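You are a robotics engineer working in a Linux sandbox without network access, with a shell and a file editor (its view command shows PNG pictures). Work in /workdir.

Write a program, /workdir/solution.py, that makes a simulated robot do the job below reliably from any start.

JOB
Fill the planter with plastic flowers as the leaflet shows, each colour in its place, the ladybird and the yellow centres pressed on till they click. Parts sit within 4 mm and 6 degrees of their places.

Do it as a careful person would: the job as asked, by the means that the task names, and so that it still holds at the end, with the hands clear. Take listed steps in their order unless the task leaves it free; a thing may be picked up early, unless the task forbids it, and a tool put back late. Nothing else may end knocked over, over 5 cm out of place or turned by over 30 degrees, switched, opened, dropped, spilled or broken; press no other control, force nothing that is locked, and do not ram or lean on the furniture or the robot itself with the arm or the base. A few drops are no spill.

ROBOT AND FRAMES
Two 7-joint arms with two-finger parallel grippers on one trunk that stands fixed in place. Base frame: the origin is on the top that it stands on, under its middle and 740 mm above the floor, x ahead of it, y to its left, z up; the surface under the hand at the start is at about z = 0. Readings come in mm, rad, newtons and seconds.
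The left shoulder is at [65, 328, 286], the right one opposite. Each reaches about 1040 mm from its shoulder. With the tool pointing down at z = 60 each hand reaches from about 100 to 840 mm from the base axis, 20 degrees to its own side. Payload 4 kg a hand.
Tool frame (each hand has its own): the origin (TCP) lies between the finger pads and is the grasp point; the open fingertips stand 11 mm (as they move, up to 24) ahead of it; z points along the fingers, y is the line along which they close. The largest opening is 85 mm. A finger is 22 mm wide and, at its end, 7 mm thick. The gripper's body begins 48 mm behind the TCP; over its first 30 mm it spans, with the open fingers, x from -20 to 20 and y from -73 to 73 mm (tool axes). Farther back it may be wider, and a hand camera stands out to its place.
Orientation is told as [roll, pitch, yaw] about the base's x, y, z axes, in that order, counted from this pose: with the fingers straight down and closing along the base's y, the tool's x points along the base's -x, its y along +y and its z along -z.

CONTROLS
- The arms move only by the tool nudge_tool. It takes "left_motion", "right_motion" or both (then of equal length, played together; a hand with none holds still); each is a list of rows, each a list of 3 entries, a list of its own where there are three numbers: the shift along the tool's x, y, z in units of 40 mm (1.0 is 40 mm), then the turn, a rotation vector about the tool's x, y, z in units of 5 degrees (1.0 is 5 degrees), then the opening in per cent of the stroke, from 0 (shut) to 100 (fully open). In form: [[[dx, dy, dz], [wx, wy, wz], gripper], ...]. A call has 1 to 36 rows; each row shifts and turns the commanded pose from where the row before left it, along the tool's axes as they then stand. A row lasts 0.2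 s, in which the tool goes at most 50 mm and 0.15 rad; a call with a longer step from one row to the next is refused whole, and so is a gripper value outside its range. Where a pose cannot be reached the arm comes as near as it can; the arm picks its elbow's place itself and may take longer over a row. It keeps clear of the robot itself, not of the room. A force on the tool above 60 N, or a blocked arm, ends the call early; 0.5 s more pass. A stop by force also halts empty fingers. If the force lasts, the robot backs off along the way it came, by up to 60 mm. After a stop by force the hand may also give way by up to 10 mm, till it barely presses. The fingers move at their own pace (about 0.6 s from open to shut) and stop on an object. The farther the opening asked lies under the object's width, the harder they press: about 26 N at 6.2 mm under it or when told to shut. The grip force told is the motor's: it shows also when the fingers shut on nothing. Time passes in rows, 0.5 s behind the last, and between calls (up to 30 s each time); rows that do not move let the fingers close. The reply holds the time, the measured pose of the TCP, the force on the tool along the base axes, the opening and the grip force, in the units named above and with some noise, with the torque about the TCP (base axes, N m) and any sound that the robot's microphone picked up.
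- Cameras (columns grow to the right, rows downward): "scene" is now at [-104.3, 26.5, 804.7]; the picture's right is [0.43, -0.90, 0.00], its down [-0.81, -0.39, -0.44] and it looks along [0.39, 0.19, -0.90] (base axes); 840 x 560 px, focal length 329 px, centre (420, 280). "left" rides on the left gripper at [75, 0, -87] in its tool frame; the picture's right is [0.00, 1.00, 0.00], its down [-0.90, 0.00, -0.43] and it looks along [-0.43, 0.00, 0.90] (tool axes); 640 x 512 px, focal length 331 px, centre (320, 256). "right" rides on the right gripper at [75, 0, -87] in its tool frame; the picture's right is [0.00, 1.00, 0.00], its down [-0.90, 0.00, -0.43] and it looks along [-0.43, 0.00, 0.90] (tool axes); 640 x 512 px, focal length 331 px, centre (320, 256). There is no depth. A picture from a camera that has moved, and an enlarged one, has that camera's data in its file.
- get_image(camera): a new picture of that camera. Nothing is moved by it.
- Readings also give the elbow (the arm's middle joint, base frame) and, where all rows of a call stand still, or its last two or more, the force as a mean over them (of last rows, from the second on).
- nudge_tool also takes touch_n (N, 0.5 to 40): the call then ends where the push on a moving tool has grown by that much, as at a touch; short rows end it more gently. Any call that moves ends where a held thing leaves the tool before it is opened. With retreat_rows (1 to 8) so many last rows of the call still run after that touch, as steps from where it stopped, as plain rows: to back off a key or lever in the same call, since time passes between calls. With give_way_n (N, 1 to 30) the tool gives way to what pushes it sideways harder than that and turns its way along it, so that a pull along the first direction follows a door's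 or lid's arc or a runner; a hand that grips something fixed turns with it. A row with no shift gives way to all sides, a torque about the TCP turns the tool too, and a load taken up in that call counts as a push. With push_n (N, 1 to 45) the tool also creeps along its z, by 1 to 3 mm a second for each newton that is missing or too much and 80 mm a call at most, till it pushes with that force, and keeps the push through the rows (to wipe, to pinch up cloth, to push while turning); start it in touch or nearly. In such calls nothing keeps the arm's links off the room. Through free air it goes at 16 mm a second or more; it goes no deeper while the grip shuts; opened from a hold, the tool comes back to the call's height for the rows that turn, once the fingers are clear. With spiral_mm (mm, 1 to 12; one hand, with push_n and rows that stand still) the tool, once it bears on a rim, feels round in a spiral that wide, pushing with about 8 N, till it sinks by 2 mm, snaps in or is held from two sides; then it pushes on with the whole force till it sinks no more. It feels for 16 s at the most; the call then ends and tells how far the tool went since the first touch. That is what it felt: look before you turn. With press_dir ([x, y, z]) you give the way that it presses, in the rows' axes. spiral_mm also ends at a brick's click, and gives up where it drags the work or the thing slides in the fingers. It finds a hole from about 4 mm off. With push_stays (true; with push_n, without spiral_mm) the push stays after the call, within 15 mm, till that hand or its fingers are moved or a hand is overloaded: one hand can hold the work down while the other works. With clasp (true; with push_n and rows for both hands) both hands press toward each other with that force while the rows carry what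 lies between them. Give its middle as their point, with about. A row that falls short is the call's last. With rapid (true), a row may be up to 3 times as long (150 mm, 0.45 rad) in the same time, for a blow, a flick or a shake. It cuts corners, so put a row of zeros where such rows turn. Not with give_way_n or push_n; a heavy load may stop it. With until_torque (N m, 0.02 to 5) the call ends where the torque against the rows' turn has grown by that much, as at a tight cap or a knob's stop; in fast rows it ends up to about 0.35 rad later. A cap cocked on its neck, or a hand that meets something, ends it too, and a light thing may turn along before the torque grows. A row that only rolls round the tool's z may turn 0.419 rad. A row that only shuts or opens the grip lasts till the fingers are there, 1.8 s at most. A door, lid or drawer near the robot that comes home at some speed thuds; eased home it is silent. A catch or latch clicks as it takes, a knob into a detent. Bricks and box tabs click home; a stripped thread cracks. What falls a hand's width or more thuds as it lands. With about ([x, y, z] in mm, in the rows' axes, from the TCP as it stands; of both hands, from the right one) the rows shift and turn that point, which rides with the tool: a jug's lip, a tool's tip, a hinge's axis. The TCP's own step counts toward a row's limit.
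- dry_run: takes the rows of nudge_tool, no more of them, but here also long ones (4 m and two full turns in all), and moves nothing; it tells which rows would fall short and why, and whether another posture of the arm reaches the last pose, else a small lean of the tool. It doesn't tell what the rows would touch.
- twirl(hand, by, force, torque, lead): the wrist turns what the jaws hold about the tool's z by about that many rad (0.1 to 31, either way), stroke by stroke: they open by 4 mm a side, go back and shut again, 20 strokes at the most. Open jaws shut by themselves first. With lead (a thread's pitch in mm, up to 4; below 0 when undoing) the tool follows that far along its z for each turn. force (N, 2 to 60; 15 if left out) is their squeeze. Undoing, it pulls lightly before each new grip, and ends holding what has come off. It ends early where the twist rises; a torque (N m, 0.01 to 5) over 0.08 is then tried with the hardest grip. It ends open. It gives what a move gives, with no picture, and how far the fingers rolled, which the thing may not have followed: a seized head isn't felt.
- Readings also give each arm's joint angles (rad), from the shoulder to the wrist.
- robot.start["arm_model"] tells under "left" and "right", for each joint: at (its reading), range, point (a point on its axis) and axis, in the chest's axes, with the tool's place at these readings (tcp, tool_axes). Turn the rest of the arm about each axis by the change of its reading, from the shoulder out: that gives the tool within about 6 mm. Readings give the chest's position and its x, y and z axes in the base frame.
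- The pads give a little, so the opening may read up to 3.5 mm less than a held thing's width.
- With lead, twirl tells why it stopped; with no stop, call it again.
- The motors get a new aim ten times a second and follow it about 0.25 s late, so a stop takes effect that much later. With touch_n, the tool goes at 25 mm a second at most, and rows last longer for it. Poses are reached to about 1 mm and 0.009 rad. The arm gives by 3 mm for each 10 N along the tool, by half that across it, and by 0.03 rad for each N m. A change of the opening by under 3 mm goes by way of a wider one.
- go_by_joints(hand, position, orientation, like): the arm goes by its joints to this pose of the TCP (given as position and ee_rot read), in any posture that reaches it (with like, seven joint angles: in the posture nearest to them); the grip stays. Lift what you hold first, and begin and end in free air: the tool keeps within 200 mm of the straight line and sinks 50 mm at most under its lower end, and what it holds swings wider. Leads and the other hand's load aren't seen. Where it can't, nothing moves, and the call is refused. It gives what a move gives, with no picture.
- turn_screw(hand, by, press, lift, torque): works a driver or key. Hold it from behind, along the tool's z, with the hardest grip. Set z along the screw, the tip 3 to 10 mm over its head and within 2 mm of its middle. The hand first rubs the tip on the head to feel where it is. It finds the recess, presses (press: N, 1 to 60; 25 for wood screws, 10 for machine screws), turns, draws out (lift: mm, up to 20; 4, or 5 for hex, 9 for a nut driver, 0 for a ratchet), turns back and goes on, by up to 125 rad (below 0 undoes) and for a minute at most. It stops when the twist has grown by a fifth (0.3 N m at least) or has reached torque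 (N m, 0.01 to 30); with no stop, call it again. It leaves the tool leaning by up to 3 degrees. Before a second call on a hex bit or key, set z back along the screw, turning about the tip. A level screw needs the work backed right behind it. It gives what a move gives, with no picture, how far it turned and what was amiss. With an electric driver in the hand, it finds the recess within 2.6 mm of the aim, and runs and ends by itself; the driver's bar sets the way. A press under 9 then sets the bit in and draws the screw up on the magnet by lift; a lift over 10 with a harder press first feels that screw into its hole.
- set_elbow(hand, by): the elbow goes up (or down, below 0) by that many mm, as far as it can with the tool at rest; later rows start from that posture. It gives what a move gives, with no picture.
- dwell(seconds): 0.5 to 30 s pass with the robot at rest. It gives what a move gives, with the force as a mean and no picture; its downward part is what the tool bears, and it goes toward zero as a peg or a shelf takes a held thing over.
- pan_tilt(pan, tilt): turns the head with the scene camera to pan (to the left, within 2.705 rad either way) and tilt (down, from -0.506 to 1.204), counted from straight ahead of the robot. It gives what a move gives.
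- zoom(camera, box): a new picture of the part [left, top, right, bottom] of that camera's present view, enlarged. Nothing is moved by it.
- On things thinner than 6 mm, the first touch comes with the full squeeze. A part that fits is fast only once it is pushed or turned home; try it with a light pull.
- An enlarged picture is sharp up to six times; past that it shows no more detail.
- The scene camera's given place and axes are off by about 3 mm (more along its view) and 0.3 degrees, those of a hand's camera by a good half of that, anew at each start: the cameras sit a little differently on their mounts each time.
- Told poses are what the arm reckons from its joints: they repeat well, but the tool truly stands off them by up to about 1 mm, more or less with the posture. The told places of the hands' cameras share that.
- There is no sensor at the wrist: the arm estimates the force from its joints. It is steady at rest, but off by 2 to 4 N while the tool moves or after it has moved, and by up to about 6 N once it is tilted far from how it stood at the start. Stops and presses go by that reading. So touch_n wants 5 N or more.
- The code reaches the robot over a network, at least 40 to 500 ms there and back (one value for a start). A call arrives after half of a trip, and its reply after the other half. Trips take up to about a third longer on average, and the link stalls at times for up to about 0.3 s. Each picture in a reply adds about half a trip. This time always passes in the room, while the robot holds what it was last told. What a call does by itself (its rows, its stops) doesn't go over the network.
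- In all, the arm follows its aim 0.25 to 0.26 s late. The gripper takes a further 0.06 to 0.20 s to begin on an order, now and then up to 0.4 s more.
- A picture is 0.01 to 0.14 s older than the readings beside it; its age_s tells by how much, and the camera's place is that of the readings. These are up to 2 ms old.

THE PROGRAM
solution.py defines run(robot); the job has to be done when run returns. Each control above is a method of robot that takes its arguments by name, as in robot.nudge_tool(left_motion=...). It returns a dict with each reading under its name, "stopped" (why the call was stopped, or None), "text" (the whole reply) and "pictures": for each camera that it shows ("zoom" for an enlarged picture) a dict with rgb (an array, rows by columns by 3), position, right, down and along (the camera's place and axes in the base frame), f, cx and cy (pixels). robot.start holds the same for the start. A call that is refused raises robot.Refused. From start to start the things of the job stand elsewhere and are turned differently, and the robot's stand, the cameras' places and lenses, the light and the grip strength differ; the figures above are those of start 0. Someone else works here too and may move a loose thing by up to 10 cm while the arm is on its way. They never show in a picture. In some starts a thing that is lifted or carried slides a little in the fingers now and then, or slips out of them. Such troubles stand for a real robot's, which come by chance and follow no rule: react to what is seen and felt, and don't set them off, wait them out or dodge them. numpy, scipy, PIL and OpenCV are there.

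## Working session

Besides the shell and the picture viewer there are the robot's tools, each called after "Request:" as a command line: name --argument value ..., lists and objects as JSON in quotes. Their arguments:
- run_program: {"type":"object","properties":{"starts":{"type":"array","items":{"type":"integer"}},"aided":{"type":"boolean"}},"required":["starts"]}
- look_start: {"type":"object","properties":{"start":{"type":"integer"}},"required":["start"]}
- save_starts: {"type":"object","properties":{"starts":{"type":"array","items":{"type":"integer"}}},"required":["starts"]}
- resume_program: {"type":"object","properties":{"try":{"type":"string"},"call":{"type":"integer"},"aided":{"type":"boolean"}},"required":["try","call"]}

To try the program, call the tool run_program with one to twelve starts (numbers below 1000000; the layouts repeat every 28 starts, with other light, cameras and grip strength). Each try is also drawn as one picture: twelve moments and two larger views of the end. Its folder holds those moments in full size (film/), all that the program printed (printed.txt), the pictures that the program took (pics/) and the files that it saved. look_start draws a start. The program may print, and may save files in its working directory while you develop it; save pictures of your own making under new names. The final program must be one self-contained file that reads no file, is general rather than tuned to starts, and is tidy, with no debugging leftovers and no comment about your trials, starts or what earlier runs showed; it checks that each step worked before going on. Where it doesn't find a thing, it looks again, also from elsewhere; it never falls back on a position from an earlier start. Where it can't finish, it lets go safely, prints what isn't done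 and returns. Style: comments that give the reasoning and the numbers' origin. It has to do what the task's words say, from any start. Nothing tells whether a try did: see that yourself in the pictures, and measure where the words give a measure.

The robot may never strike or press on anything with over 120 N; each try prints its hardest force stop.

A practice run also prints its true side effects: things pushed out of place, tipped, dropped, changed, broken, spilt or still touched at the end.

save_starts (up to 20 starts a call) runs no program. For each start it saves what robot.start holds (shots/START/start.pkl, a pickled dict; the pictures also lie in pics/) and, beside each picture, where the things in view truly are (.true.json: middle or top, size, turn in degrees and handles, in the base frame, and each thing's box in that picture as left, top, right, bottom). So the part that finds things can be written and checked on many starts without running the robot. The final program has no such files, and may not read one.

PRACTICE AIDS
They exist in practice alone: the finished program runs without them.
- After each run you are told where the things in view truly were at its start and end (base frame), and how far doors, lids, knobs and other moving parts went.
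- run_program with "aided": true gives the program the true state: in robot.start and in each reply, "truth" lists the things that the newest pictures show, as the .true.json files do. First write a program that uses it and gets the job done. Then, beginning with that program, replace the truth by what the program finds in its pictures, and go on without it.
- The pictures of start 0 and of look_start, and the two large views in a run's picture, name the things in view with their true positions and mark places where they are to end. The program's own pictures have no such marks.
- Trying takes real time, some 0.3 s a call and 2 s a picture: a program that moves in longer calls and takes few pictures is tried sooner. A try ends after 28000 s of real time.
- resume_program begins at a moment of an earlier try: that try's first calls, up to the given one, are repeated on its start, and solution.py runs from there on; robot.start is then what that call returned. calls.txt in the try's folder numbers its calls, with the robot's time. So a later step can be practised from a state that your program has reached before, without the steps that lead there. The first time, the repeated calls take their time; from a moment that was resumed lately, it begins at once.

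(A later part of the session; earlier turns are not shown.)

```bash
cd /workdir && cat src/d_find.py src/e_arm.py
```

```text
# ---------------------------------------------------------------- finding things

def locate(view, mask, pieces, pose, span, yaws=(0.0,), grain=1.5, above=-np.inf):
    """Tries level shifts (up to `span`) and turns, for the pose at which the mask is set
    just inside the body's outline and not outside. Returns that pose and its score."""
    mask = cv2.GaussianBlur(mask.astype(np.float32), (0, 0),
                            max(0.4 * grain * view.scale(pose[:3, 3]), 0.5))
    steps = np.arange(-int(span / grain), int(span / grain) + 1) * grain
    shifts = block(steps, steps, [0])
    best, best_score = pose, -1.0
    for yaw in yaws:
        trial = pose_of(pose[:3, 3], turn(UP * yaw) @ pose[:3, :3])
        points, normals = outline(view, pieces, trial, 1.5 * grain)
        keep = points[:, 2] > above
        if keep.sum() < 4:
            continue
        points = carry(trial, points[keep])
        inward = normals[keep] * -grain * view.scale(points.mean(axis=0))
        pixels = view.project(points + shifts[:, None])
        scores = (pick(mask, pixels + inward) - pick(mask, pixels - inward)).mean(axis=1)
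        scores -= 0.03 * np.linalg.norm(shifts, axis=1) / span  # a tie goes to the nearer
        if scores.max() > best_score:
            best, best_score = shifted(trial, shifts[scores.argmax()]), float(scores.max())
    return best, best_score


def filled_share(view, pieces, pose, colour):
    """How much of the body's area in the picture has the colour."""
    area = (view.cover(pieces, pose) > 0) & (view.hidden == 0)
    return float(view.colour(colour)[area].mean()) if area.any() else 0.0


def refine(views, kind, colour, pose, doubt, **options):
    """`fit` for a part. A stem is too thin to learn its colours from a rough guess, so it is
    fitted to the green first."""
    doubt = np.array(doubt) * ([1] * 5 + [kind.folds > 1])
    if kind in STEMS:
        pose, share = fit(views, kind.pieces, pose, doubt, "greenish", **options)
        if not 0.45 < share < 0.75:
            return pose, share
    return fit(views, kind.pieces, pose, doubt, pale=colour == "white", **options)


def sunk(kind):
    """The height on an upright part below which it may be hidden in a hole."""
    return RACK_TOP if kind in STEMS else -np.inf


def spot(view, kind, colour, guess, span):
    """Looks for an upright part near the guess. Returns its pose and a trust from 0 to 1."""
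    yaws = np.arange(0, 2 * math.pi / kind.folds, 0.105) if kind.folds > 1 else np.zeros(1)
    colour = kind.tint(colour)
    pose, score = locate(view, view.colour(colour), kind.pieces, guess, span, yaws - yaws.mean(),
                         above=sunk(kind))
    # Against a background of much the same hue, the guess itself may be the better start.
    fits = []
    for start in [pose, guess] if score > 0.2 else [guess]:
        if not fits or fits[0][1] < 0.8:
            fits.append(refine([view], kind, colour, start, [3, 3, 0.5, 0, 0, 0.1], above=sunk(kind)))
    pose, share = max(fits, key=lambda result: result[1])
    # Glare can whiten more than half of a glossy part.
    if filled_share(view, kind.pieces, pose, colour) < (0.45 if colour == "white" else 0.2):
        return pose, 0.0
    if kind is LADYBIRD:
        pose, match = face_ladybird(view, pose)
        share *= match > 0.3
    return pose, share


class Stencil:
    """Slides a part's silhouette over a coarse copy of a colour mask, near a guessed place.
    What is hidden counts neither for nor against a match."""

    def __init__(self, view, mask, kind, guess):
        self.view, self.kind = view, kind
        self.cell = max((0.6 + kind.size / 30) * view.scale(guess), 1.0)
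        self.votes = cv2.resize(2.0 * mask - (view.hidden == 0), None, fx=1 / self.cell,
                                fy=1 / self.cell, interpolation=cv2.INTER_AREA).astype(np.float32)
        cells = np.indices(self.votes.shape)[::-1].transpose(1, 2, 0)
        away = np.linalg.norm(cells * self.cell - view.project(guess), axis=2) / view.scale(guess)
        self.far = away > max(kind.size, 40)

    def match(self, pose):
        """The best score for the part turned as in this pose, and the pixel of its middle."""
        pieces = [self.view.project(carry(pose, piece)) / self.cell for piece in self.kind.pieces]
        corner = np.vstack(pieces).min(axis=0)
        stencil = np.zeros((np.ptp(np.vstack(pieces), axis=0)[::-1] + 2).astype(int), np.float32)
        for piece in pieces:
            cv2.fillConvexPoly(stencil, cv2.convexHull(np.int32((piece - corner) * 8)), 1, shift=3)
        anchor = self.view.project(self.kind.middle(pose)) / self.cell - corner
        scores = cv2.filter2D(self.votes, -1, stencil, anchor=tuple(int(a) for a in anchor),
                              borderType=cv2.BORDER_CONSTANT)
        _, score, _, place = cv2.minMaxLoc(scores - 1e6 * self.far)
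        return score, (place + anchor % 1 + 0.5) * self.cell - 0.5


def way_up(view, kind, pose):
    """Evidence (-1 to 1) for this way up: a cap that lies upside down shows its dark bore."""
    def brightness(points):
        return np.median(pick(view.rgb.sum(axis=2), view.project(carry(pose, points))))

    if kind in SNAPS and pose[2, 2] < -0.7:
        bore, face = lathe([(1.5, 0), (2.5, 0)]), lathe([(6, 0), (7.5, 0)])
        return 1.0 if brightness(bore) < 0.75 * brightness(face) else -1.0
    return 0.0


def spot_fallen(views, kind, colour, guess, floor):
    """Looks for a part that may lie any way up, near this point. All the ways are ranked by
    their silhouettes, and the best are fitted. `floor` tells the height under a point."""
    tint = kind.tint(colour)
    masks = [view.colour(tint) for view in views]
    stencils = [Stencil(view, mask, kind, guess) for view, mask in zip(views, masks)]

    def placed(axes, middle):
        pose = kind.resting(axes, np.array([*middle[:2], floor(middle)]))
        scores, pixels = zip(*(stencil.match(pose) for stencil in stencils))
        levels = np.arange(170.0) if len(views) > 1 else kind.middle(pose)[2:]
        rays = [view.on_level(pixel, levels[:, None]) for view, pixel in zip(views, pixels)]
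        crossing = np.linalg.norm(rays[0] - rays[-1], axis=1).argmin()
        return sum(scores), axes, np.mean(rays, axis=0)[crossing]

    def overlap(pose):
        shares = []
        for view, mask in zip(views, masks):
            area = view.cover(kind.pieces, pose)
            near = mask & view.cover(kind.pieces, pose, 10)
            either = max(np.count_nonzero(area & (view.hidden == 0) | near), 0.7 * area.sum(), 1)
            shares.append(np.count_nonzero(area & mask) / either)
        return (max(shares) + np.mean(shares)) / 2

    def rate(pose, share, penalty):
        penalty -= 0.2 * np.mean([way_up(view, kind, pose) for view in views])
        results.append((share + overlap(pose) - penalty, pose, share))

    rolls = np.arange(0, 2 * math.pi / kind.folds - 0.1, 0.31) if kind.folds > 1 else [0.0]
    results = []
    for tilt in np.radians([0, 50, 70, 90, 110, 130] if kind in STEMS else [0, 35, 90, 145, 180]):
        yaws = np.arange(0, 6.2, 0.07 if kind in STEMS else 0.35) if math.sin(tilt) > 0.1 else [0.0]
        ranked = sorted((placed(turn(UP * yaw) @ turn([0, tilt, 0]) @ turn(UP * roll), guess)
                         for yaw in yaws for roll in rolls), key=lambda way: -way[0])
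        reverse = [way for way in ranked if way[1][:, 2] @ ranked[0][1][:, 2] < -0.5]
        for _, axes, middle in ranked[:1] + reverse[:1]:
            score, _, middle = placed(axes, middle)
            if score <= 0:
                continue
            if abs(math.sin(2 * tilt)) < 0.1:
                rest = kind.resting(axes, np.array([*middle[:2], floor(middle)]))
                rest, _ = fit(views, kind.pieces, rest, [4, 4, 0, 0, 0, 0.2], tint, 6.0)
                rate(*refine(views, kind, colour, rest, [2, 2, 0.05, 0, 0, 0.1], reach=3.0), 0.0)
            # Lying on or against something is less likely, and has more freedom to fit.
            pose = pose_of(middle - axes[:, 2] * kind.height / 2, axes)
            pose, share = refine(views, kind, colour, pose, [4, 4, 4, 0.15, 0.15, 0.2],
                                 reach=6.0, axes=axes, pivot=UP * kind.height / 2)
            rate(pose, share, 0.15 + min(0.06 * abs(kind.bottom(pose) - floor(middle)), 0.3))
    if not results:
        return upright(guess), 0.0
    _, pose, share = max(results, key=lambda result: result[0])
    log('   fallen', sorted([(round(r[0], 2), round(np.degrees(tilt_of(r[1]))), round(kind.bottom(r[1]))) for r in results])[::-1][:4], 'overlap %.2f' % overlap(pose))  #DBG
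    return pose, share * (overlap(pose) > 0.5)


def face_ladybird(view, pose):
    """Turns the pose to where the black markings match, and says how well they do."""
    angles = np.radians(np.arange(360))
    rings = np.array([[r * heading(a) for a in angles] for r in np.arange(2.5, 8.6, 0.5)])
    pattern = np.any([np.linalg.norm(rings - r * heading(math.radians(a)), axis=2) < size
                      for r, a, size in MARKINGS], axis=0).astype(float)
    pixels = view.project(carry(pose, rings + UP * 12.5))
    dull = -sample(view.rgb[..., 0] - view.rgb[..., 1], pixels)
    dull = np.maximum(dull, np.median(dull) * 0.7)  # so that shading on the red doesn't count
    pattern, dull = pattern - pattern.mean(), dull - dull.mean()
    matches = [(np.roll(pattern, k, axis=1) * dull).sum() for k in range(360)]
    return (pose @ upright([0, 0, 0], angles[np.argmax(matches)]),
            max(matches) / (norm(pattern) * norm(dull) + 1e-6))


def spot_dark(view, pieces, guess, span):
    """The place of a hole or of the peg, both dark on the pale planter; None if not there."""
    blue = view.rgb[..., 2]
    around = pick(blue, view.project(guess + lathe([(14, 0), (20, 0)])))
    dark = (blue < 0.62 * np.median(around)) & (view.colour("greenish") == 0)
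    pose, score = locate(view, dark, pieces, upright(guess), span, grain=1.0)
    if score < 0.45:
        return None
    pose, share = fit([view], pieces, pose, [2, 2, 0, 0, 0, 0], reach=1.5, spacing=0.5)
    return pose[:3, 3] if share > 0.7 else None


def planter_through(marks, places):
    """The planter's pose that brings its own points `marks` nearest to these places."""
    a, b = np.array(marks) @ [1, 1j, 0], np.array(places) @ [1, 1j, 0]
    yaw = float(np.angle(np.vdot(a - a.mean(), b - b.mean())))
    origin = b.mean() - a.mean() * np.exp(1j * yaw)
    return upright([origin.real, origin.imag, 0], yaw)


def planter_blue(view):
    """The blue mask with the marbling's white streaks closed."""
    scale = view.f / (view.eye[2] - PLANTER_TOP)
    return cv2.morphologyEx(view.colour("blue"), cv2.MORPH_CLOSE, disc(7 * scale))


def planter_guesses(view):
    """Rough poses of the blue patches that are about as large as the planter."""
    guesses = []
    for pixels in blobs(planter_blue(view), 400):
        points = view.on_level(pixels, 0.75 * PLANTER_TOP)[:, :2].astype(np.float32)
        (x, y), (a, b), angle = cv2.minAreaRect(points)
        misfit = abs(max(a, b) - 315) + 2 * abs(min(a, b) - 80)
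        if misfit < 160:
            guesses.append((misfit, upright([x, y, 0], math.radians(angle + 90 * (a < b)))))
    return [pose for _, pose in sorted(guesses, key=lambda guess: guess[0])]


def planter_by_holes(view, guess):
    """The row of holes lies off the middle, which tells the planter's ends apart."""
    guess, _ = locate(view, planter_blue(view), PLANTER, guess, 75, np.arange(-5, 6) * 0.02, 3)
    for yaw in (0, math.pi):
        pose = guess @ upright([0, 0, 0], yaw)
        found = [(hole, spot_dark(view, HOLE, carry(pose, hole), 8)) for hole in HOLES]
        found = [pair for pair in found if pair[1] is not None]
        if len(found) >= 3:
            return planter_through(*zip(*found))
    return None


def standing_stems(view):
    """Rough places of stems that stand in the rack: upright green lines that begin at its top."""
    green = cv2.GaussianBlur(view.colour("green").astype(np.float32), (0, 0), 0.6)
    feet = view.on_level(np.argwhere(green > 0.5)[:, ::-1], RACK_TOP) * [1, 1, 0]
    feet = np.unique(np.round(feet[np.hypot(*feet[:, :2].T) < 1100] / 1.5), axis=0) * 1.5
    near = (view.eye - feet) * [1, 1, 0]
    near /= np.linalg.norm(near, axis=1, keepdims=True) + 1e-6
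    side = np.cross(near, UP)

    def greenness(offset, heights):
        lines = (feet + offset)[:, None] + np.outer(heights, UP)
        return pick(green, view.project(lines)).mean(axis=1)

    shaft = np.arange(RACK_TOP, 95, 4)
    scores = (greenness(0, shaft) - 0.5 * greenness(near * 9, [RACK_TOP, RACK_TOP - 4])
              - 0.4 * (greenness(side * 10, shaft) + greenness(side * -10, shaft)))
    places = []
    while len(scores) and scores.max() > 0.55:
        places.append(feet[scores.argmax()] + UP * RACK_FLOOR)
        scores[np.linalg.norm(feet - places[-1], axis=1) < 30] = 0
    return places


def spot_stem(view, place):
    """Kind, pose and trust of the stem that stands near this place. Its length can be told
    only in a picture that would show a tall one's tip."""
    kind, pose, trust = max(((kind, *spot(view, kind, "green", upright(place), 12))
                             for kind in STEMS), key=lambda result: result[2])
    return kind, pose, trust * view.shows(view.project(carry(pose, TALL.pieces[-1]))).all()


def read_leaflet(view):
    """Finds the row of five yellow centres in the leaflet's view from above. Returns the
    leaflet's pose and the petals' colours from the ladybird's end on, or None."""
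    dots = [view.on_level(pixels.mean(axis=0), DOT_HEIGHT)
            for pixels in blobs(view.colour("yellow"), 8)]
    dots = np.array(dots[:120]).reshape(-1, 3)
    for first, last in itertools.permutations(dots, 2):
        row = np.linspace(first, last, 5)
        yaw = bearing(last - first) + math.pi / 2
        if (abs(norm(last - first) - 4 * DOT_PITCH) > 6 or heading(yaw) @ (first - view.eye) < 0
                or np.linalg.norm(row[:, None] - dots, axis=2).min(axis=1).max() > 1.5):
            continue
        pose = upright(row[2] * [1, 1, 0], yaw)
        board = pose[:3, :3] @ turn([0, LEAFLET_LEAN - math.pi / 2, 0])
        petals = view.project(row[:, None] + lathe([(6, 0), (7.5, 0)]) @ board.T)
        votes = np.array([pick(view.colour(name), petals).mean(axis=1) for name in HEAD_COLOURS])
        flowers, chosen = linear_sum_assignment(-votes.T)
        if np.sort(votes[chosen, flowers])[1] < 0.15:  # four sure colours settle the fifth
            continue
        return pose, [HEAD_COLOURS[k] for k in chosen]
    return None


def reconcile(sightings, planter, doubt):
    """Makes the views of the planter's holes agree. `doubt` tells how far off these may be: the
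    mount's three shifts and turns, the planter's two shifts and its turn, the tool's two leans.
    Returns the mount, the planter's pose and the misfit that is left."""
    marks = [(view, hole, view.project(place), view.scale(place))
             for view, holes in sightings for hole, place in holes]

    def unpack(errors):
        values = errors * doubt
        return values[:6], planter @ upright([*values[6:8], 0], values[8]), turn([*values[9:], 0])

    def misfit(errors):
        mount, pose, lean = unpack(errors)
        gaps = [0.1 * errors]  # a hole is found to about 0.1 mm
        for view, hole, pixel, scale in marks:
            view.remount(mount)
            tcp = view.tool[:3, 3]
            gaps.append((view.project(tcp + (carry(pose, hole) - tcp) @ lean) - pixel) / scale)
        return np.concatenate(gaps)

    result = least_squares(misfit, np.zeros(len(doubt)), loss="soft_l1", f_scale=0.3)
    return *unpack(result.x)[:2], result.fun.std()


# ---------------------------------------------------------------- the robot

STROKE = 85.0
TOUCH = 7.0  # N; the force reading wanders by up to 4 N on the move
CAMERA_ON_TOOL = pose_of([75.0, 0.0, -87.2], np.array([[0, 1, 0], [-0.9026, 0, -0.4305],
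                                                        [-0.4305, 0, 0.9026]]).T)
WRIST_TURN = 2.97  # the last joint ends at 3.05 rad either way
# The robot keeps its arms apart. Within about 12 mm, dry_run stops where these balls on the hand
# (x, y, z, radius) would touch the other arm's links.
HAND_BALLS = np.array([[0, 0, 10, 31], [0, 50, -55, 32], [0, -50, -55, 32], [0, 0, -100, 59],
                       [75, 0, -123, 36], [50, 0, -160, 36], [50, 0, -200, 36]]
                      + [[0, 0, z, 47] for z in range(-140, -330, -30)], float)
LINK_RADIUS = 48.0


def fingertips(opening):
    """How far the fingertips stand ahead of the TCP, as felt on the table."""
    return float(np.interp(opening, [19, 35, 51, 68, 85], [24.4, 23.4, 21.2, 17.2, 11.4]))


def finger_boxes(opening):
    """Pads, finger backs, links and palm, as ranges along the tool's x, y and z."""
    tip, half = fingertips(opening), opening / 2
    knuckles = 64 + 9 * opening / STROKE
    boxes = [((-20, 20), (-knuckles, knuckles), (-75, -48))]
    for side in (-1, 1):
        for x, inner, outer, back, front in [(11, 0, 7.5, 38, 0), (8, 7, 14, 45, 16),
                                             (20, 1, 16, 70, 37), (14, 14, 33, 70, 43)]:
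            boxes.append(((-x, x), (side * (half + inner), side * (half + outer)),
                          (tip - back, tip - front)))
    return boxes


@functools.lru_cache(maxsize=None)
def hand_points(opening):
    """Points over the faces that the hand can turn down: fingers, body, camera, wrist."""
    boxes = finger_boxes(opening) + [((-38, 38), (-42, 42), (-90, -75)),
                                     ((58, 102), (-20, 20), (-130, -72)),
                                     ((0, 102), (-48, 48), (-220, -130))]
    faces = [lathe([(48, z) for z in range(-360, -129, 23)], sides=20),
             lathe([(57, -130), (57, -110), (57, -90), (48, -90)], sides=48)]
    for box in boxes:
        spacing = 6 if box[2][1] > -100 else 14
        xs, ys, zs = (np.linspace(a, b, int(abs(b - a) / spacing) + 2) for a, b in box)
        faces += [block(xs, ys, zs[-1:]), block(xs[[0, -1]], ys, zs)]
    return np.vstack(faces)


def in_view(tool, place):
    """Whether the hand camera shows the place well: above the open fingers or between them."""
    across, down, depth = carry(inverse(tool @ CAMERA_ON_TOOL), place)
    return -0.6 * depth < down < 0.5 * depth and abs(across) < (0.7 if down < 0 else 0.22) * depth


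class Camera:
    """Takes whole pictures, and enlarged ones of a place in the room."""

    def __init__(self, robot, name):
        self.robot, self.name, self.mount = robot, name, np.zeros(6)
        self.lens = View(robot.start["pictures"][name])

    def develop(self, picture):
        return View(picture, self.mount)

    def whole(self):
        view = self.develop(self.robot.get_image(camera=self.name)["pictures"][self.name])
        self.lens.told = view.told
        return view

    def enlarged(self, points, margin):
        self.lens.remount(self.mount)
        points = np.reshape(points, (-1, 3))
        pixels, size = self.lens.project(points), self.lens.size
        extent = np.ptp(pixels, axis=0) + 2 * margin * self.lens.scale(points.mean(axis=0))
        half = size / 2 * np.clip((extent / size).max(), 1 / 6, 1)  # sharp up to six times
        middle = np.clip((pixels.min(axis=0) + pixels.max(axis=0)) / 2, half, size - half)
        box = [int(round(edge)) for edge in (*(middle - half), *(middle + half))]
        return self.develop(self.robot.zoom(camera=self.name, box=box)["pictures"]["zoom"])


class Arm(Camera):
    """An arm with its gripper and hand camera. It is kept elbow up, in an upright plane
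    through its base, so that only the hand ever comes near the things on the table."""

    def __init__(self, robot, name):
        super().__init__(robot, name)
        start = robot.start
        model = start["arm_model"][name]
        chest = pose_of(start["chest position"], np.array(start["chest axes"]).T)
        joints, tcp = carry(chest, model["point"]), carry(chest, model["tcp"])
        self.shoulder = np.array([*joints[0, :2], joints[1, 2]])
        self.upper, self.fore = norm(joints[3] - joints[1]), norm(joints[5] - joints[3])
        self.hand = norm(tcp - joints[5])
        self.sense = math.copysign(1, model["axis"][0][2])  # the two arms are mirrored
        self.bends = model["range"][3][1] - 0.04, model["range"][5][1] - 0.1
        self.opening, self.calibrated, self.parked = STROKE, False, False
        self.part = self.grip = None  # what it holds, and its pose in the tool's frame
        self.neighbour = None  # points along the other arm, when that is parked
        self.balked = []  # poses that it set out for and did not get to
        self.sounds = ""
        self.note(start)
        self.aim = self.pose  # rows count from the commanded pose, which is not told

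    def note(self, reply):
        angles = Rotation.from_euler("xyz", reply[f"{self.name}_ee_rot"])
        self.pose = pose_of(reply[f"{self.name}_position"], angles.as_matrix() @ FINGERS_DOWN)
        self.width = reply[f"{self.name}_grip_width"]
        self.elbow = np.array(reply[f"{self.name}_elbow"])
        self.stopped = reply["stopped"]
        self.sounds += f" {reply.get('heard') or ''}".rstrip()
        log_reply(self, reply)  #DBG

    def develop(self, picture):
        view = View(picture, self.mount)
        view.tool = view.told @ inverse(CAMERA_ON_TOOL)
        palm, *fingers = (block(*box) for box in finger_boxes(self.width))
        view.hide([palm - UP * 6, *fingers], view.tool)  # the palm's near edge is bevelled
        return view

    def enlarged(self, points, margin):
        self.lens.told = self.pose @ CAMERA_ON_TOOL
        return super().enlarged(points, margin)

    def polar(self, tool):
        """The wrist's azimuth and radius about the base, the TCP's height, the tool's turn
        from 'camera outward', and its lean."""
        wrist = tool[:3, 3] - self.hand * tool[:3, 2] - self.shoulder
        yaw = bearing(tool[:3, 1]) - math.pi / 2
        return np.array([bearing(wrist), norm(wrist[:2]), tool[2, 3],
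                         wrap(yaw - bearing(wrist) - math.pi), math.atan2(tool[2, 0], -tool[2, 2])])

    def from_polar(self, azimuth, radius, z, twist, lean):
        axes = tool_axes(azimuth + twist + math.pi, lean)
        x, y, _ = self.shoulder + radius * heading(azimuth) + self.hand * axes[:, 2]
        return pose_of([x, y, z], axes)

    def radii(self, z, lean):
        """The wrist's least and greatest radius with the TCP at this height."""
        rise = z + self.hand * math.cos(lean) - self.shoulder[2]
        spans = [self.upper ** 2 + self.fore ** 2 + 2 * self.upper * self.fore * math.cos(bend)
                 for bend in (self.bends[0], 0.3)]
        near, far = (math.sqrt(max(span - rise ** 2, 0)) for span in spans)
        return max(near, 140.0), far  # at 120 mm the hand meets the arm's own base

    def posture(self, tool):
        """The elbow-up joint angles for the pose."""
        azimuth, radius, z, _, lean = self.polar(tool)
        rise = z + self.hand * math.cos(lean) - self.shoulder[2]
        elbow = math.acos(np.clip((radius ** 2 + rise ** 2 - self.upper ** 2 - self.fore ** 2)
                                  / (2 * self.upper * self.fore), -1, 1))
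        shoulder = math.atan2(radius, rise) - math.atan2(self.fore * math.sin(elbow),
                                                         self.upper + self.fore * math.cos(elbow))
        wrist = (turn(UP * azimuth) @ turn([0, shoulder + elbow, 0])).T @ tool[:3, :3]
        return [self.sense * azimuth, shoulder, 0.0, elbow,
                -self.sense * math.atan2(wrist[1, 2], wrist[0, 2]), tilt_of(wrist),
                self.sense * math.atan2(wrist[2, 1], wrist[2, 0])]

    def spine(self):
        """Points along its base, across its shoulder joint and up its upper arm."""
        across = 30 * heading(self.polar(self.pose)[0] + math.pi / 2)
        ends = self.shoulder * [1, 1, 0], self.shoulder + across, self.shoulder - across, self.elbow
        return np.vstack([np.linspace(self.shoulder, end, 16) for end in ends])

    def berth(self, tool):
        """How much further than it must the hand is from the other arm, at best."""
        if self.neighbour is None:
            return np.inf
        gaps = cdist(carry(tool, HAND_BALLS[:, :3]), self.neighbour) - HAND_BALLS[:, 3:]
        return gaps.min() - LINK_RADIUS + 8

    def dread(self, tool):
        """The cost of heading again for where it did not get to."""
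        return misgiving(sum(norm((pose - tool)[:3, 3]) < 70 and turned_alike(pose, tool)
                             for pose in self.balked))

    def leeway(self, tool):
        """By about how many mm the pose is within the joints' ranges, off the wrist's dead
        centre and clear of the other arm; below 0 if it is not."""
        azimuth, radius, z, twist, lean = self.polar(tool)
        near, far = self.radii(z, lean)
        room = min(radius - near, far - radius,
                   self.hand * min(WRIST_TURN - abs(twist), 2.6 - abs(azimuth)))
        if room < 0:
            return room
        swivel, bend, roll = self.posture(tool)[4:]
        spare = min(2.0 - abs(swivel), bend - 0.2, self.bends[1] - bend, WRIST_TURN - abs(roll))
        return min(room, self.hand * spare, self.berth(tool) / 2.5)

    def reaches(self, tool):
        return self.leeway(tool) >= 0

    def play(self, rows, **options):
        grip = 100 * self.opening / STROKE
        rows = [[(shift / 40).tolist(), (np.degrees(twist) / 5).tolist(), grip]
                for shift, twist in rows]
        self.note(self.robot.nudge_tool(**{f"{self.name}_motion": rows}, **options))

    def rest(self, rows=1, **options):
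        self.play([(np.zeros(3), np.zeros(3))] * rows, **options)

    def set_opening(self, opening):
        self.opening = float(np.clip(opening, 0, STROKE))
        self.rest()

    def slide(self, target, step=30.0, **options):
        """Goes straight to the pose, at most `step` mm a row. False if it was stopped."""
        start, shift = self.aim, target[:3, 3] - self.aim[:3, 3]
        twist = turn_vector(start[:3, :3].T @ target[:3, :3])
        count = min(math.ceil(max(norm(shift) / step, norm(twist) / 0.12, 1)), 36)
        self.play([((start[:3, :3] @ turn(twist * k / count)).T @ shift / count, twist / count)
                   for k in range(count)], **options)
        done = 1.0
        if self.stopped:
            done = (self.pose[:3, 3] - start[:3, 3]) @ shift / max(shift @ shift, 1e-6)
        self.aim = pose_of(start[:3, 3] + done * shift,
                           start[:3, :3] @ turn(twist * np.clip(done, 0, 1)))
        return not self.stopped

    def move(self, target, step=30.0):
        """A straight move through free air. A press leaves the commanded pose deeper than
        the tool, so the move after it falls short and is made up for."""
        if self.slide(target, step) and norm(self.pose[:3, 3] - target[:3, 3]) > 2:
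            self.aim = pose_of(self.pose[:3, 3], self.aim[:3, :3])
            self.slide(target, step)
        self.check_arrival(target)

    def check_arrival(self, target):
        if self.stopped or norm(self.pose[:3, 3] - target[:3, 3]) > 5:
            self.aim, reason = self.pose, self.stopped or "it fell short"
            if not self.stopped and self.berth(self.pose) < 30:  # held off by the other arm
                away = heading(bearing(self.pose[:3, 3] - self.neighbour[0]))
                self.slide(shifted(self.aim, 20 * (away + UP)), 5.0, touch_n=TOUCH)
            raise Setback(f"the {self.name} arm did not arrive ({reason})")

    def settle(self, target, point):
        """Moves, then corrects until `point` (tool frame) is level within 0.5 mm of its aim.
        The joints stick in steps as small as that, so each correction includes a bob."""
        self.move(target, 15.0)
        for _ in range(4):
            error = (carry(target, point) - carry(self.pose, point)) * [1, 1, 0]
            if norm(error) < 0.5:
                break
            self.slide(shifted(self.aim, 0.6 * error + UP * 5))
            self.slide(shifted(self.aim, UP * -5), 2.5)

    def swing(self, target):
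        """Goes to the pose by the joints. False if the robot refuses."""
        angles = Rotation.from_matrix(target[:3, :3] @ FINGERS_DOWN).as_euler("xyz")
        try:
            self.note(self.robot.go_by_joints(hand=self.name, position=target[:3, 3].tolist(),
                                              orientation=angles.tolist(),
                                              like=[float(q) for q in self.posture(target)]))
        except self.robot.Refused:
            log('SWING REFUSED')  #DBG
            return False
        self.aim = target
        self.check_arrival(target)
        return True

    def has_dropped(self):
        """The thinnest thing that it carries is a stem of 9 mm."""
        return self.part is not None and self.width < 4
```

```bash
cd /workdir && cat src/f_table.py src/g_pilot.py
```

```text
# ---------------------------------------------------------------- the table

CELL = 2.0  # of the map of heights; what pictures show is kept at twice that
MAP_CORNER, MAP_SHAPE = np.array([-300.0, -1100.0]), (640, 1100)
TABLE_DEPTH, TABLE_LENGTH = 860.0, 1800.0
TALLEST = 290.0  # nothing on the tables stands higher than the leaflets
MAST = block((-190, 10), (-35, 35), (0, 900))  # carries the scene camera
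MARGINS = (2, 6, 12, 20)  # sideways clearances by which poses are graded


def cells_of(points):
    """Map cells as (column, row): rows run along x and columns along y."""
    return ((np.asarray(points)[..., :2] - MAP_CORNER) / CELL)[..., ::-1]


class Table:
    """What is known of the table: the kit's parts, and how high anything else may stand."""

    def __init__(self, arms):
        self.parts, self.seats = [], []
        self.bases = [arm.shoulder[:2] for arm in arms]
        self.columns = [MAST] + [lathe([(LINK_RADIUS, 700)], *base) for base in self.bases]
        self.planter = self.rack = self.leaflet = None
        self.ground = np.zeros((MAP_SHAPE[0] // 2, MAP_SHAPE[1] // 2, 3))
        self.ground[..., :2] = np.indices(self.ground.shape[:2]).transpose(1, 2, 0) * 2 * CELL
        self.ground[..., :2] += MAP_CORNER
        self.ceiling = np.full(self.ground.shape[:2], TALLEST, np.float32)
        # The robot stands on the table, so the strip just ahead of it is mostly bare top.
        self.bare = block(np.arange(70, 430, 8), np.arange(-230, 230, 8), [0])
        self.low = self.high = None  # its corners; walls run behind it and along its right end

    def bodies(self, but=()):
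        """Pieces and pose of everything recognised."""
        found = [(pieces, pose) for pieces, pose in [(PLANTER, self.planter), (RACK, self.rack)]
                 if pose is not None]
        found += [(part.kind.pieces, part.pose) for part in self.parts if part not in but]
        found += [(seat.kind.pieces, self.planter @ seat.place)
                  for seat in self.seats if seat.filled and seat not in but]
        return found

    def enter(self, part):
        """Adds a part. The rack is known by the row of stems in it."""
        self.parts = [other for other in self.parts if other.colour != part.colour
                      or norm((other.middle() - part.middle())[:2]) > 17] + [part]
        feet = np.array([other.pose[:3, 3] for other in self.parts
                         if other.kind in STEMS and not other.fallen])
        if part.kind in STEMS and len(feet) == 5:
            _, spreads, axes = np.linalg.svd(feet - feet.mean(axis=0))
            if spreads[0] < 160 and spreads[1] < 15:  # five in a line, 46 mm apart, give 145 and 0
                self.rack = upright(feet.mean(axis=0) * [1, 1, 0], bearing(axes[0]))

    def bare_mask(self, view):
        """Grows the known bare places up to where the colour changes in a step: light tints
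        the top only gradually."""
        tints = cv2.GaussianBlur(view.tints(), (0, 0), 1.2)
        table = np.log(TABLE_RGB[[0, 2]] / TABLE_RGB[1])
        a, b = tints[..., 0] - table[0], tints[..., 1] - table[1]
        step = np.maximum(np.hypot(*np.gradient(a - b)), 0.7 * np.hypot(*np.gradient(a + b)))
        even = ((step < 0.016) & (a - b > -0.13) & (a - b < 0.3) & (np.abs(a + b) < 0.15)
                & (tints[..., 2] > -1.0) & (view.hidden == 0))
        even = cv2.morphologyEx(even.astype(np.uint8), cv2.MORPH_OPEN, disc(1))
        count, labels = cv2.connectedComponents(even, connectivity=4)
        seeds = view.project(self.bare)
        votes = np.bincount(pick(labels, seeds[view.shows(seeds)]), minlength=count)
        votes[0] = 0
        mask = (votes > max(30, 0.08 * votes.max()))[labels].astype(np.uint8)
        return cv2.dilate(cv2.morphologyEx(mask, cv2.MORPH_CLOSE, disc(4)), disc(2))

    def find_edges(self, views):
        """Arms and leaflets hide parts of the top, and in warm light a wall can pass for it. So
        the two open edges are found by vote, and the table's size bounds the other two."""
        seen = np.zeros(self.ceiling.shape, bool)
        for view in views:
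            pixels = view.project(self.ground)
            seen |= view.shows(pixels) & (pick(self.bare_mask(view), pixels) > 0)
        if seen.mean() < 0.1:
            raise Setback("the table cannot be made out")
        x, y = (np.ma.masked_array(self.ground[..., k], ~seen) for k in range(2))
        front = np.percentile(x.min(axis=0).compressed(), 30)
        left = np.percentile(y.max(axis=1).compressed(), 75)
        self.low = np.array([front, max(y.min(), left - TABLE_LENGTH)])
        self.high = np.array([min(x.max(), front + TABLE_DEPTH), left])
        self.bare = self.ground[seen & self.holds(self.ground, 10)][::2]

    def holds(self, points, inset=0.0):
        points = points[..., :2]
        return ((points >= self.low + inset) & (points <= self.high - inset)).all(axis=-1)

    def places(self, inset):
        """A coarse grid over the top."""
        grid = self.ground[::4, ::4]
        return grid[self.holds(grid, inset)]

    def carve(self, view):
        """A ray that ends on the bare top passed over everything on its way."""
        pixels = np.indices(view.hidden.shape)[::-1].transpose(1, 2, 0)
        mask = self.bare_mask(view) & self.holds(view.on_level(pixels, 0.0))
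        for pieces, pose in self.bodies():  # these are put into the map by their own shapes
            mask |= view.cover(pieces, pose, 9)
        # How far out each ray is known to be free; an arm's base hides what lies behind it.
        sight = mask * np.float32(1e4)
        for base in self.bases:
            covered = view.cover([lathe([(LINK_RADIUS, 0), (LINK_RADIUS, 200)], *base)], grow=6)
            sight = np.maximum(sight, covered * np.float32(norm(base - view.eye[:2])))
        distance = np.linalg.norm((self.ground - view.eye)[..., :2], axis=2)
        for z in (200, 150, 110, 80, 55, 35, 20, 0):
            pixels = view.project(self.ground + UP * z)
            free = view.shows(pixels) & (pick(sight, pixels) > distance) & (z < view.eye[2] - 50)
            self.ceiling[free & (self.ceiling > z)] = z

    def floor(self, point):
        """The height of what a thing at this point lies on."""
        for (body,), pose in [(PLANTER, self.planter), (RACK, self.rack)]:
            size = body.max(axis=0)
            if pose is not None and (np.abs(carry(inverse(pose), point)) < size)[:2].all():
                return size[2]
        return 0.0

    def heights(self, but=(), margins=MARGINS):
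        """For each sideways margin, the map of the heights to stay above."""
        heights = cv2.resize(self.ceiling, MAP_SHAPE[::-1], interpolation=cv2.INTER_NEAREST)
        leaflet = [(LEAFLET, self.leaflet)] * (self.leaflet is not None)
        for pieces, pose in leaflet + self.bodies(but) + [(self.columns, np.eye(4))]:
            for piece in pieces:
                points = carry(pose, piece)
                hull = cv2.convexHull(cells_of(points).round().astype(np.int32))
                area = cv2.fillConvexPoly(np.zeros(MAP_SHAPE, np.uint8), hull, 1) > 0
                below = heights[area] * (pieces is not LEAFLET)  # nothing stands over the leaflet
                heights[area] = np.maximum(below, points[:, 2].max())
        column, row = cells_of([self.high[0], self.low[1]]).astype(int)
        heights[row + 2:] = heights[:, :max(column - 2, 0)] = 2000
        return {margin: cv2.dilate(heights, disc(margin / CELL)) for margin in margins}


def intrusion(heights, points):
    """How far the points would have to rise to be clear; below 0 if they are."""
    return float((pick(heights, cells_of(points)) - points[:, 2]).max())


def clearance(maps, points):
    """The widest sideways margin that the points keep, or 0."""
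    return max([0] + [margin for margin, heights in maps.items() if intrusion(heights, points) < 0])


# ---------------------------------------------------------------- getting about

PARK_HEIGHT = 420.0  # the fingers clear the leaflets' top edges, which are at 260 mm
CEILING = 450.0  # so does a tall stem in them; much higher, the wrist cannot point down


class Pilot:
    """Moves the arms between places. Only one of them is ever over the table."""

    def __init__(self, arms, table):
        self.arms, self.table = arms, table

    @staticmethod
    def climbs(arm, tool):
        """A function that lists, for a height z, the ways up to it from this pose. The hand rises
        as far as the arm reaches, or backs out along its fingers; from there it straightens and
        draws in, if need be swerving away from the other arm. Each way is its two corners."""
        exits = []
        for way, most in [(UP, CEILING), (tool[:3, 2] / tool[2, 2], 150)]:
            blocked = (rise for rise in np.arange(10, most, 10)
                       if not arm.reaches(shifted(tool, way * rise)))
            exits.append((way, next(blocked, most) - 10))

        @functools.lru_cache(maxsize=None)
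        def up_to(z):
            ways = []
            for swerve, (way, rise) in itertools.product((1, 0.85), exits):
                top = shifted(tool, way * min(rise, z - tool[2, 3]))
                offset, twist = top[:2, 3] - arm.shoulder[:2], np.clip(arm.polar(top)[3], -2.7, 2.7)
                stops = [np.array([swerve * bearing(offset), radius, z, twist, 0.0])
                         for radius in (norm(offset), *range(200, 740, 10))]
                stops.sort(key=lambda stop: abs(stop[1] - norm(offset)))
                roomy = (stop for stop in stops if arm.leeway(arm.from_polar(*stop)) > 10)
                ways.append([arm.polar(top), next(roomy, stops[0])])
            return ways

        return up_to

    def route(self, arm, target, maps):
        """The lowest way up, across and down. Returns its corners in polar terms, or None."""
        points = hand_points(round(arm.width))
        if arm.part:
            points = np.vstack([points, carry(arm.grip, arm.part.kind.corners[::5])])

        def clear(corners):
            way = (arm.from_polar(*stop) for a, b in zip(corners, corners[1:]) for stop in
                   np.linspace(a, b, 2 + int(np.abs(b - a) @ [a[1], 1, 0, 100, 300] / 20)))
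            berth = min(margin, arm.berth(arm.pose), arm.berth(target)) - 4
            return all(intrusion(maps[margin], carry(tool, points)) < -12
                       and arm.berth(tool) > berth for tool in way)

        ups, downs = self.climbs(arm, arm.pose), self.climbs(arm, target)
        near = np.abs(arm.polar(target) - arm.polar(arm.pose)) @ [1, 0.003, 0, 1, 1] < 0.4
        # A way that begins or ends in a tight place is as tight. And whatever the map says of
        # the place where the hand is, it can rise from there.
        for margin, stuck in [(margin, False) for margin in MARGINS[::-1]] + [(MARGINS[0], True)]:
            lowest = min(max(arm.pose[2, 3] + 90 * stuck, target[2, 3]), CEILING)
            for z in np.arange(lowest, CEILING + 1, 15):
                direct = [ups(z)[0][0], downs(z)[0][0]]
                if near and clear(direct):
                    return direct
                up = ups(z)[0] if stuck else next(filter(clear, ups(z)), None)
                down = up and next(filter(clear, downs(z)), None)
                if down:
                    arc = np.array([up[1], up[1], down[1], down[1]])
                    for radius in (np.inf, self.parking(arm)[1]):  # the smaller clears the walls
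                        arc[1:3, 1] = np.minimum(arc[1:3, 1], radius)
                        if clear(arc):
                            return [up[0], *arc, down[0]]
        return None

    def travel(self, arm, target, descend=True):
        """Takes the tool over everything to above the target, and then down to it."""
        for other in self.arms:
            if other is not arm:
                self.park(other)
        try:
            self.follow(arm, self.route(arm, target, self.table.heights()))
            if descend:
                arm.move(target)
        except Setback:
            if not (arm.part and arm.stopped):  # a slip is no fault of the way
                arm.balked.append(target)
            raise

    @staticmethod
    def follow(arm, corners):
        if not corners:
            raise Setback("there is no clear way")
        arm.parked = False
        if abs(corners[0][2] - arm.pose[2, 3]) > 3:
            arm.move(arm.from_polar(*corners[0]))
        # Short swings keep close to the planned arc, and restore the elbow-up posture. Near the
        # robot's own body a swing is refused sooner than a straight move falls short.
        for a, b in zip(corners, corners[1:]):
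            azimuth, radius, z, twist, lean = np.abs(b - a)
            hops = max(azimuth / 1.2, (radius + z) / 200, twist / 6, lean / 0.47)
            stops = np.linspace(a, b, math.ceil(hops - 0.02) + 1)
            for start, stop in zip(stops, stops[1:]):
                tool = arm.from_polar(*stop)
                if not (arm.reaches(tool) and arm.swing(tool)):
                    steps = 2 + int(np.abs(stop - start) @ [3, 0, 0, 0.7, 0])
                    for step in np.linspace(start, stop, steps)[1:]:
                        arm.move(arm.from_polar(*step))

    def parking(self, arm):
        """Out to its own side and back, where it hides little and leaves the other arm room.
        On the way there its camera, 102 mm further out, has to pass the side wall."""
        radius = np.clip(arm.shoulder[1] - self.table.low[1] - 165, 195, 450)
        return np.array([math.copysign(2.2, arm.shoulder[1]), radius, PARK_HEIGHT, 0.0, 0.0])

    def park(self, arm):
        if not arm.parked:
            self.travel(arm, arm.from_polar(*self.parking(arm)), descend=False)
            arm.parked = True

    def draw_in(self):
        """Nothing is mapped at first, so both arms draw in and rise above the leaflets."""
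        for arm in self.arms:
            azimuth, radius, _, twist, lean = arm.polar(arm.pose)
            arm.move(arm.from_polar(azimuth, min(radius, 380), PARK_HEIGHT, twist, lean))

    def park_both(self):
        for arm, other in itertools.permutations(self.arms):
            stop, parking = arm.polar(arm.pose), self.parking(arm)
            drawn_in = [[stop[0], *parking[1:]]] * int(parking[1] < stop[1])
            if not all(arm.swing(arm.from_polar(*corner)) for corner in [*drawn_in, parking]):
                self.follow(arm, [arm.polar(arm.pose), parking])
            arm.parked, other.neighbour = True, arm.spine()

    def hover(self, arm, place, yaw, offset, aside=0.0):
        """Brings the hand as nearly as it can to this offset from a place, and opens it to look.
        Standing `aside` toward the camera's side makes the view more slanting."""
        maps = self.table.heights()
        points = np.vstack([hand_points(round(arm.width)), hand_points(STROKE)])
        options = []
        for off, z, x in itertools.product(CLOCK, (0, 60, 150), (0, -50, -95, 70, 125)):
            axes = tool_axes(yaw + off)
            stop = arm.polar(pose_of(place + offset + UP * z + (aside + x) * axes[:, 0], axes))
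            radius = stop[1]
            stop[1] = np.clip(radius, *np.add(arm.radii(stop[2], 0), [1, -1]))
            tool = arm.from_polar(*stop)
            if in_view(tool, place):
                cost = 20 * abs(off) + z + abs(x) + abs(stop[1] - radius) + 10 * arm.dread(tool)
                options.append((cost, tool))
        for _, tool in sorted(options, key=lambda option: option[0]):
            if (arm.reaches(tool) and intrusion(maps[20], carry(tool, points)) < -15
                    and self.route(arm, tool, maps)):
                self.travel(arm, tool)
                return arm.set_opening(STROKE)
        raise Setback("there is nowhere to look at it from")
```

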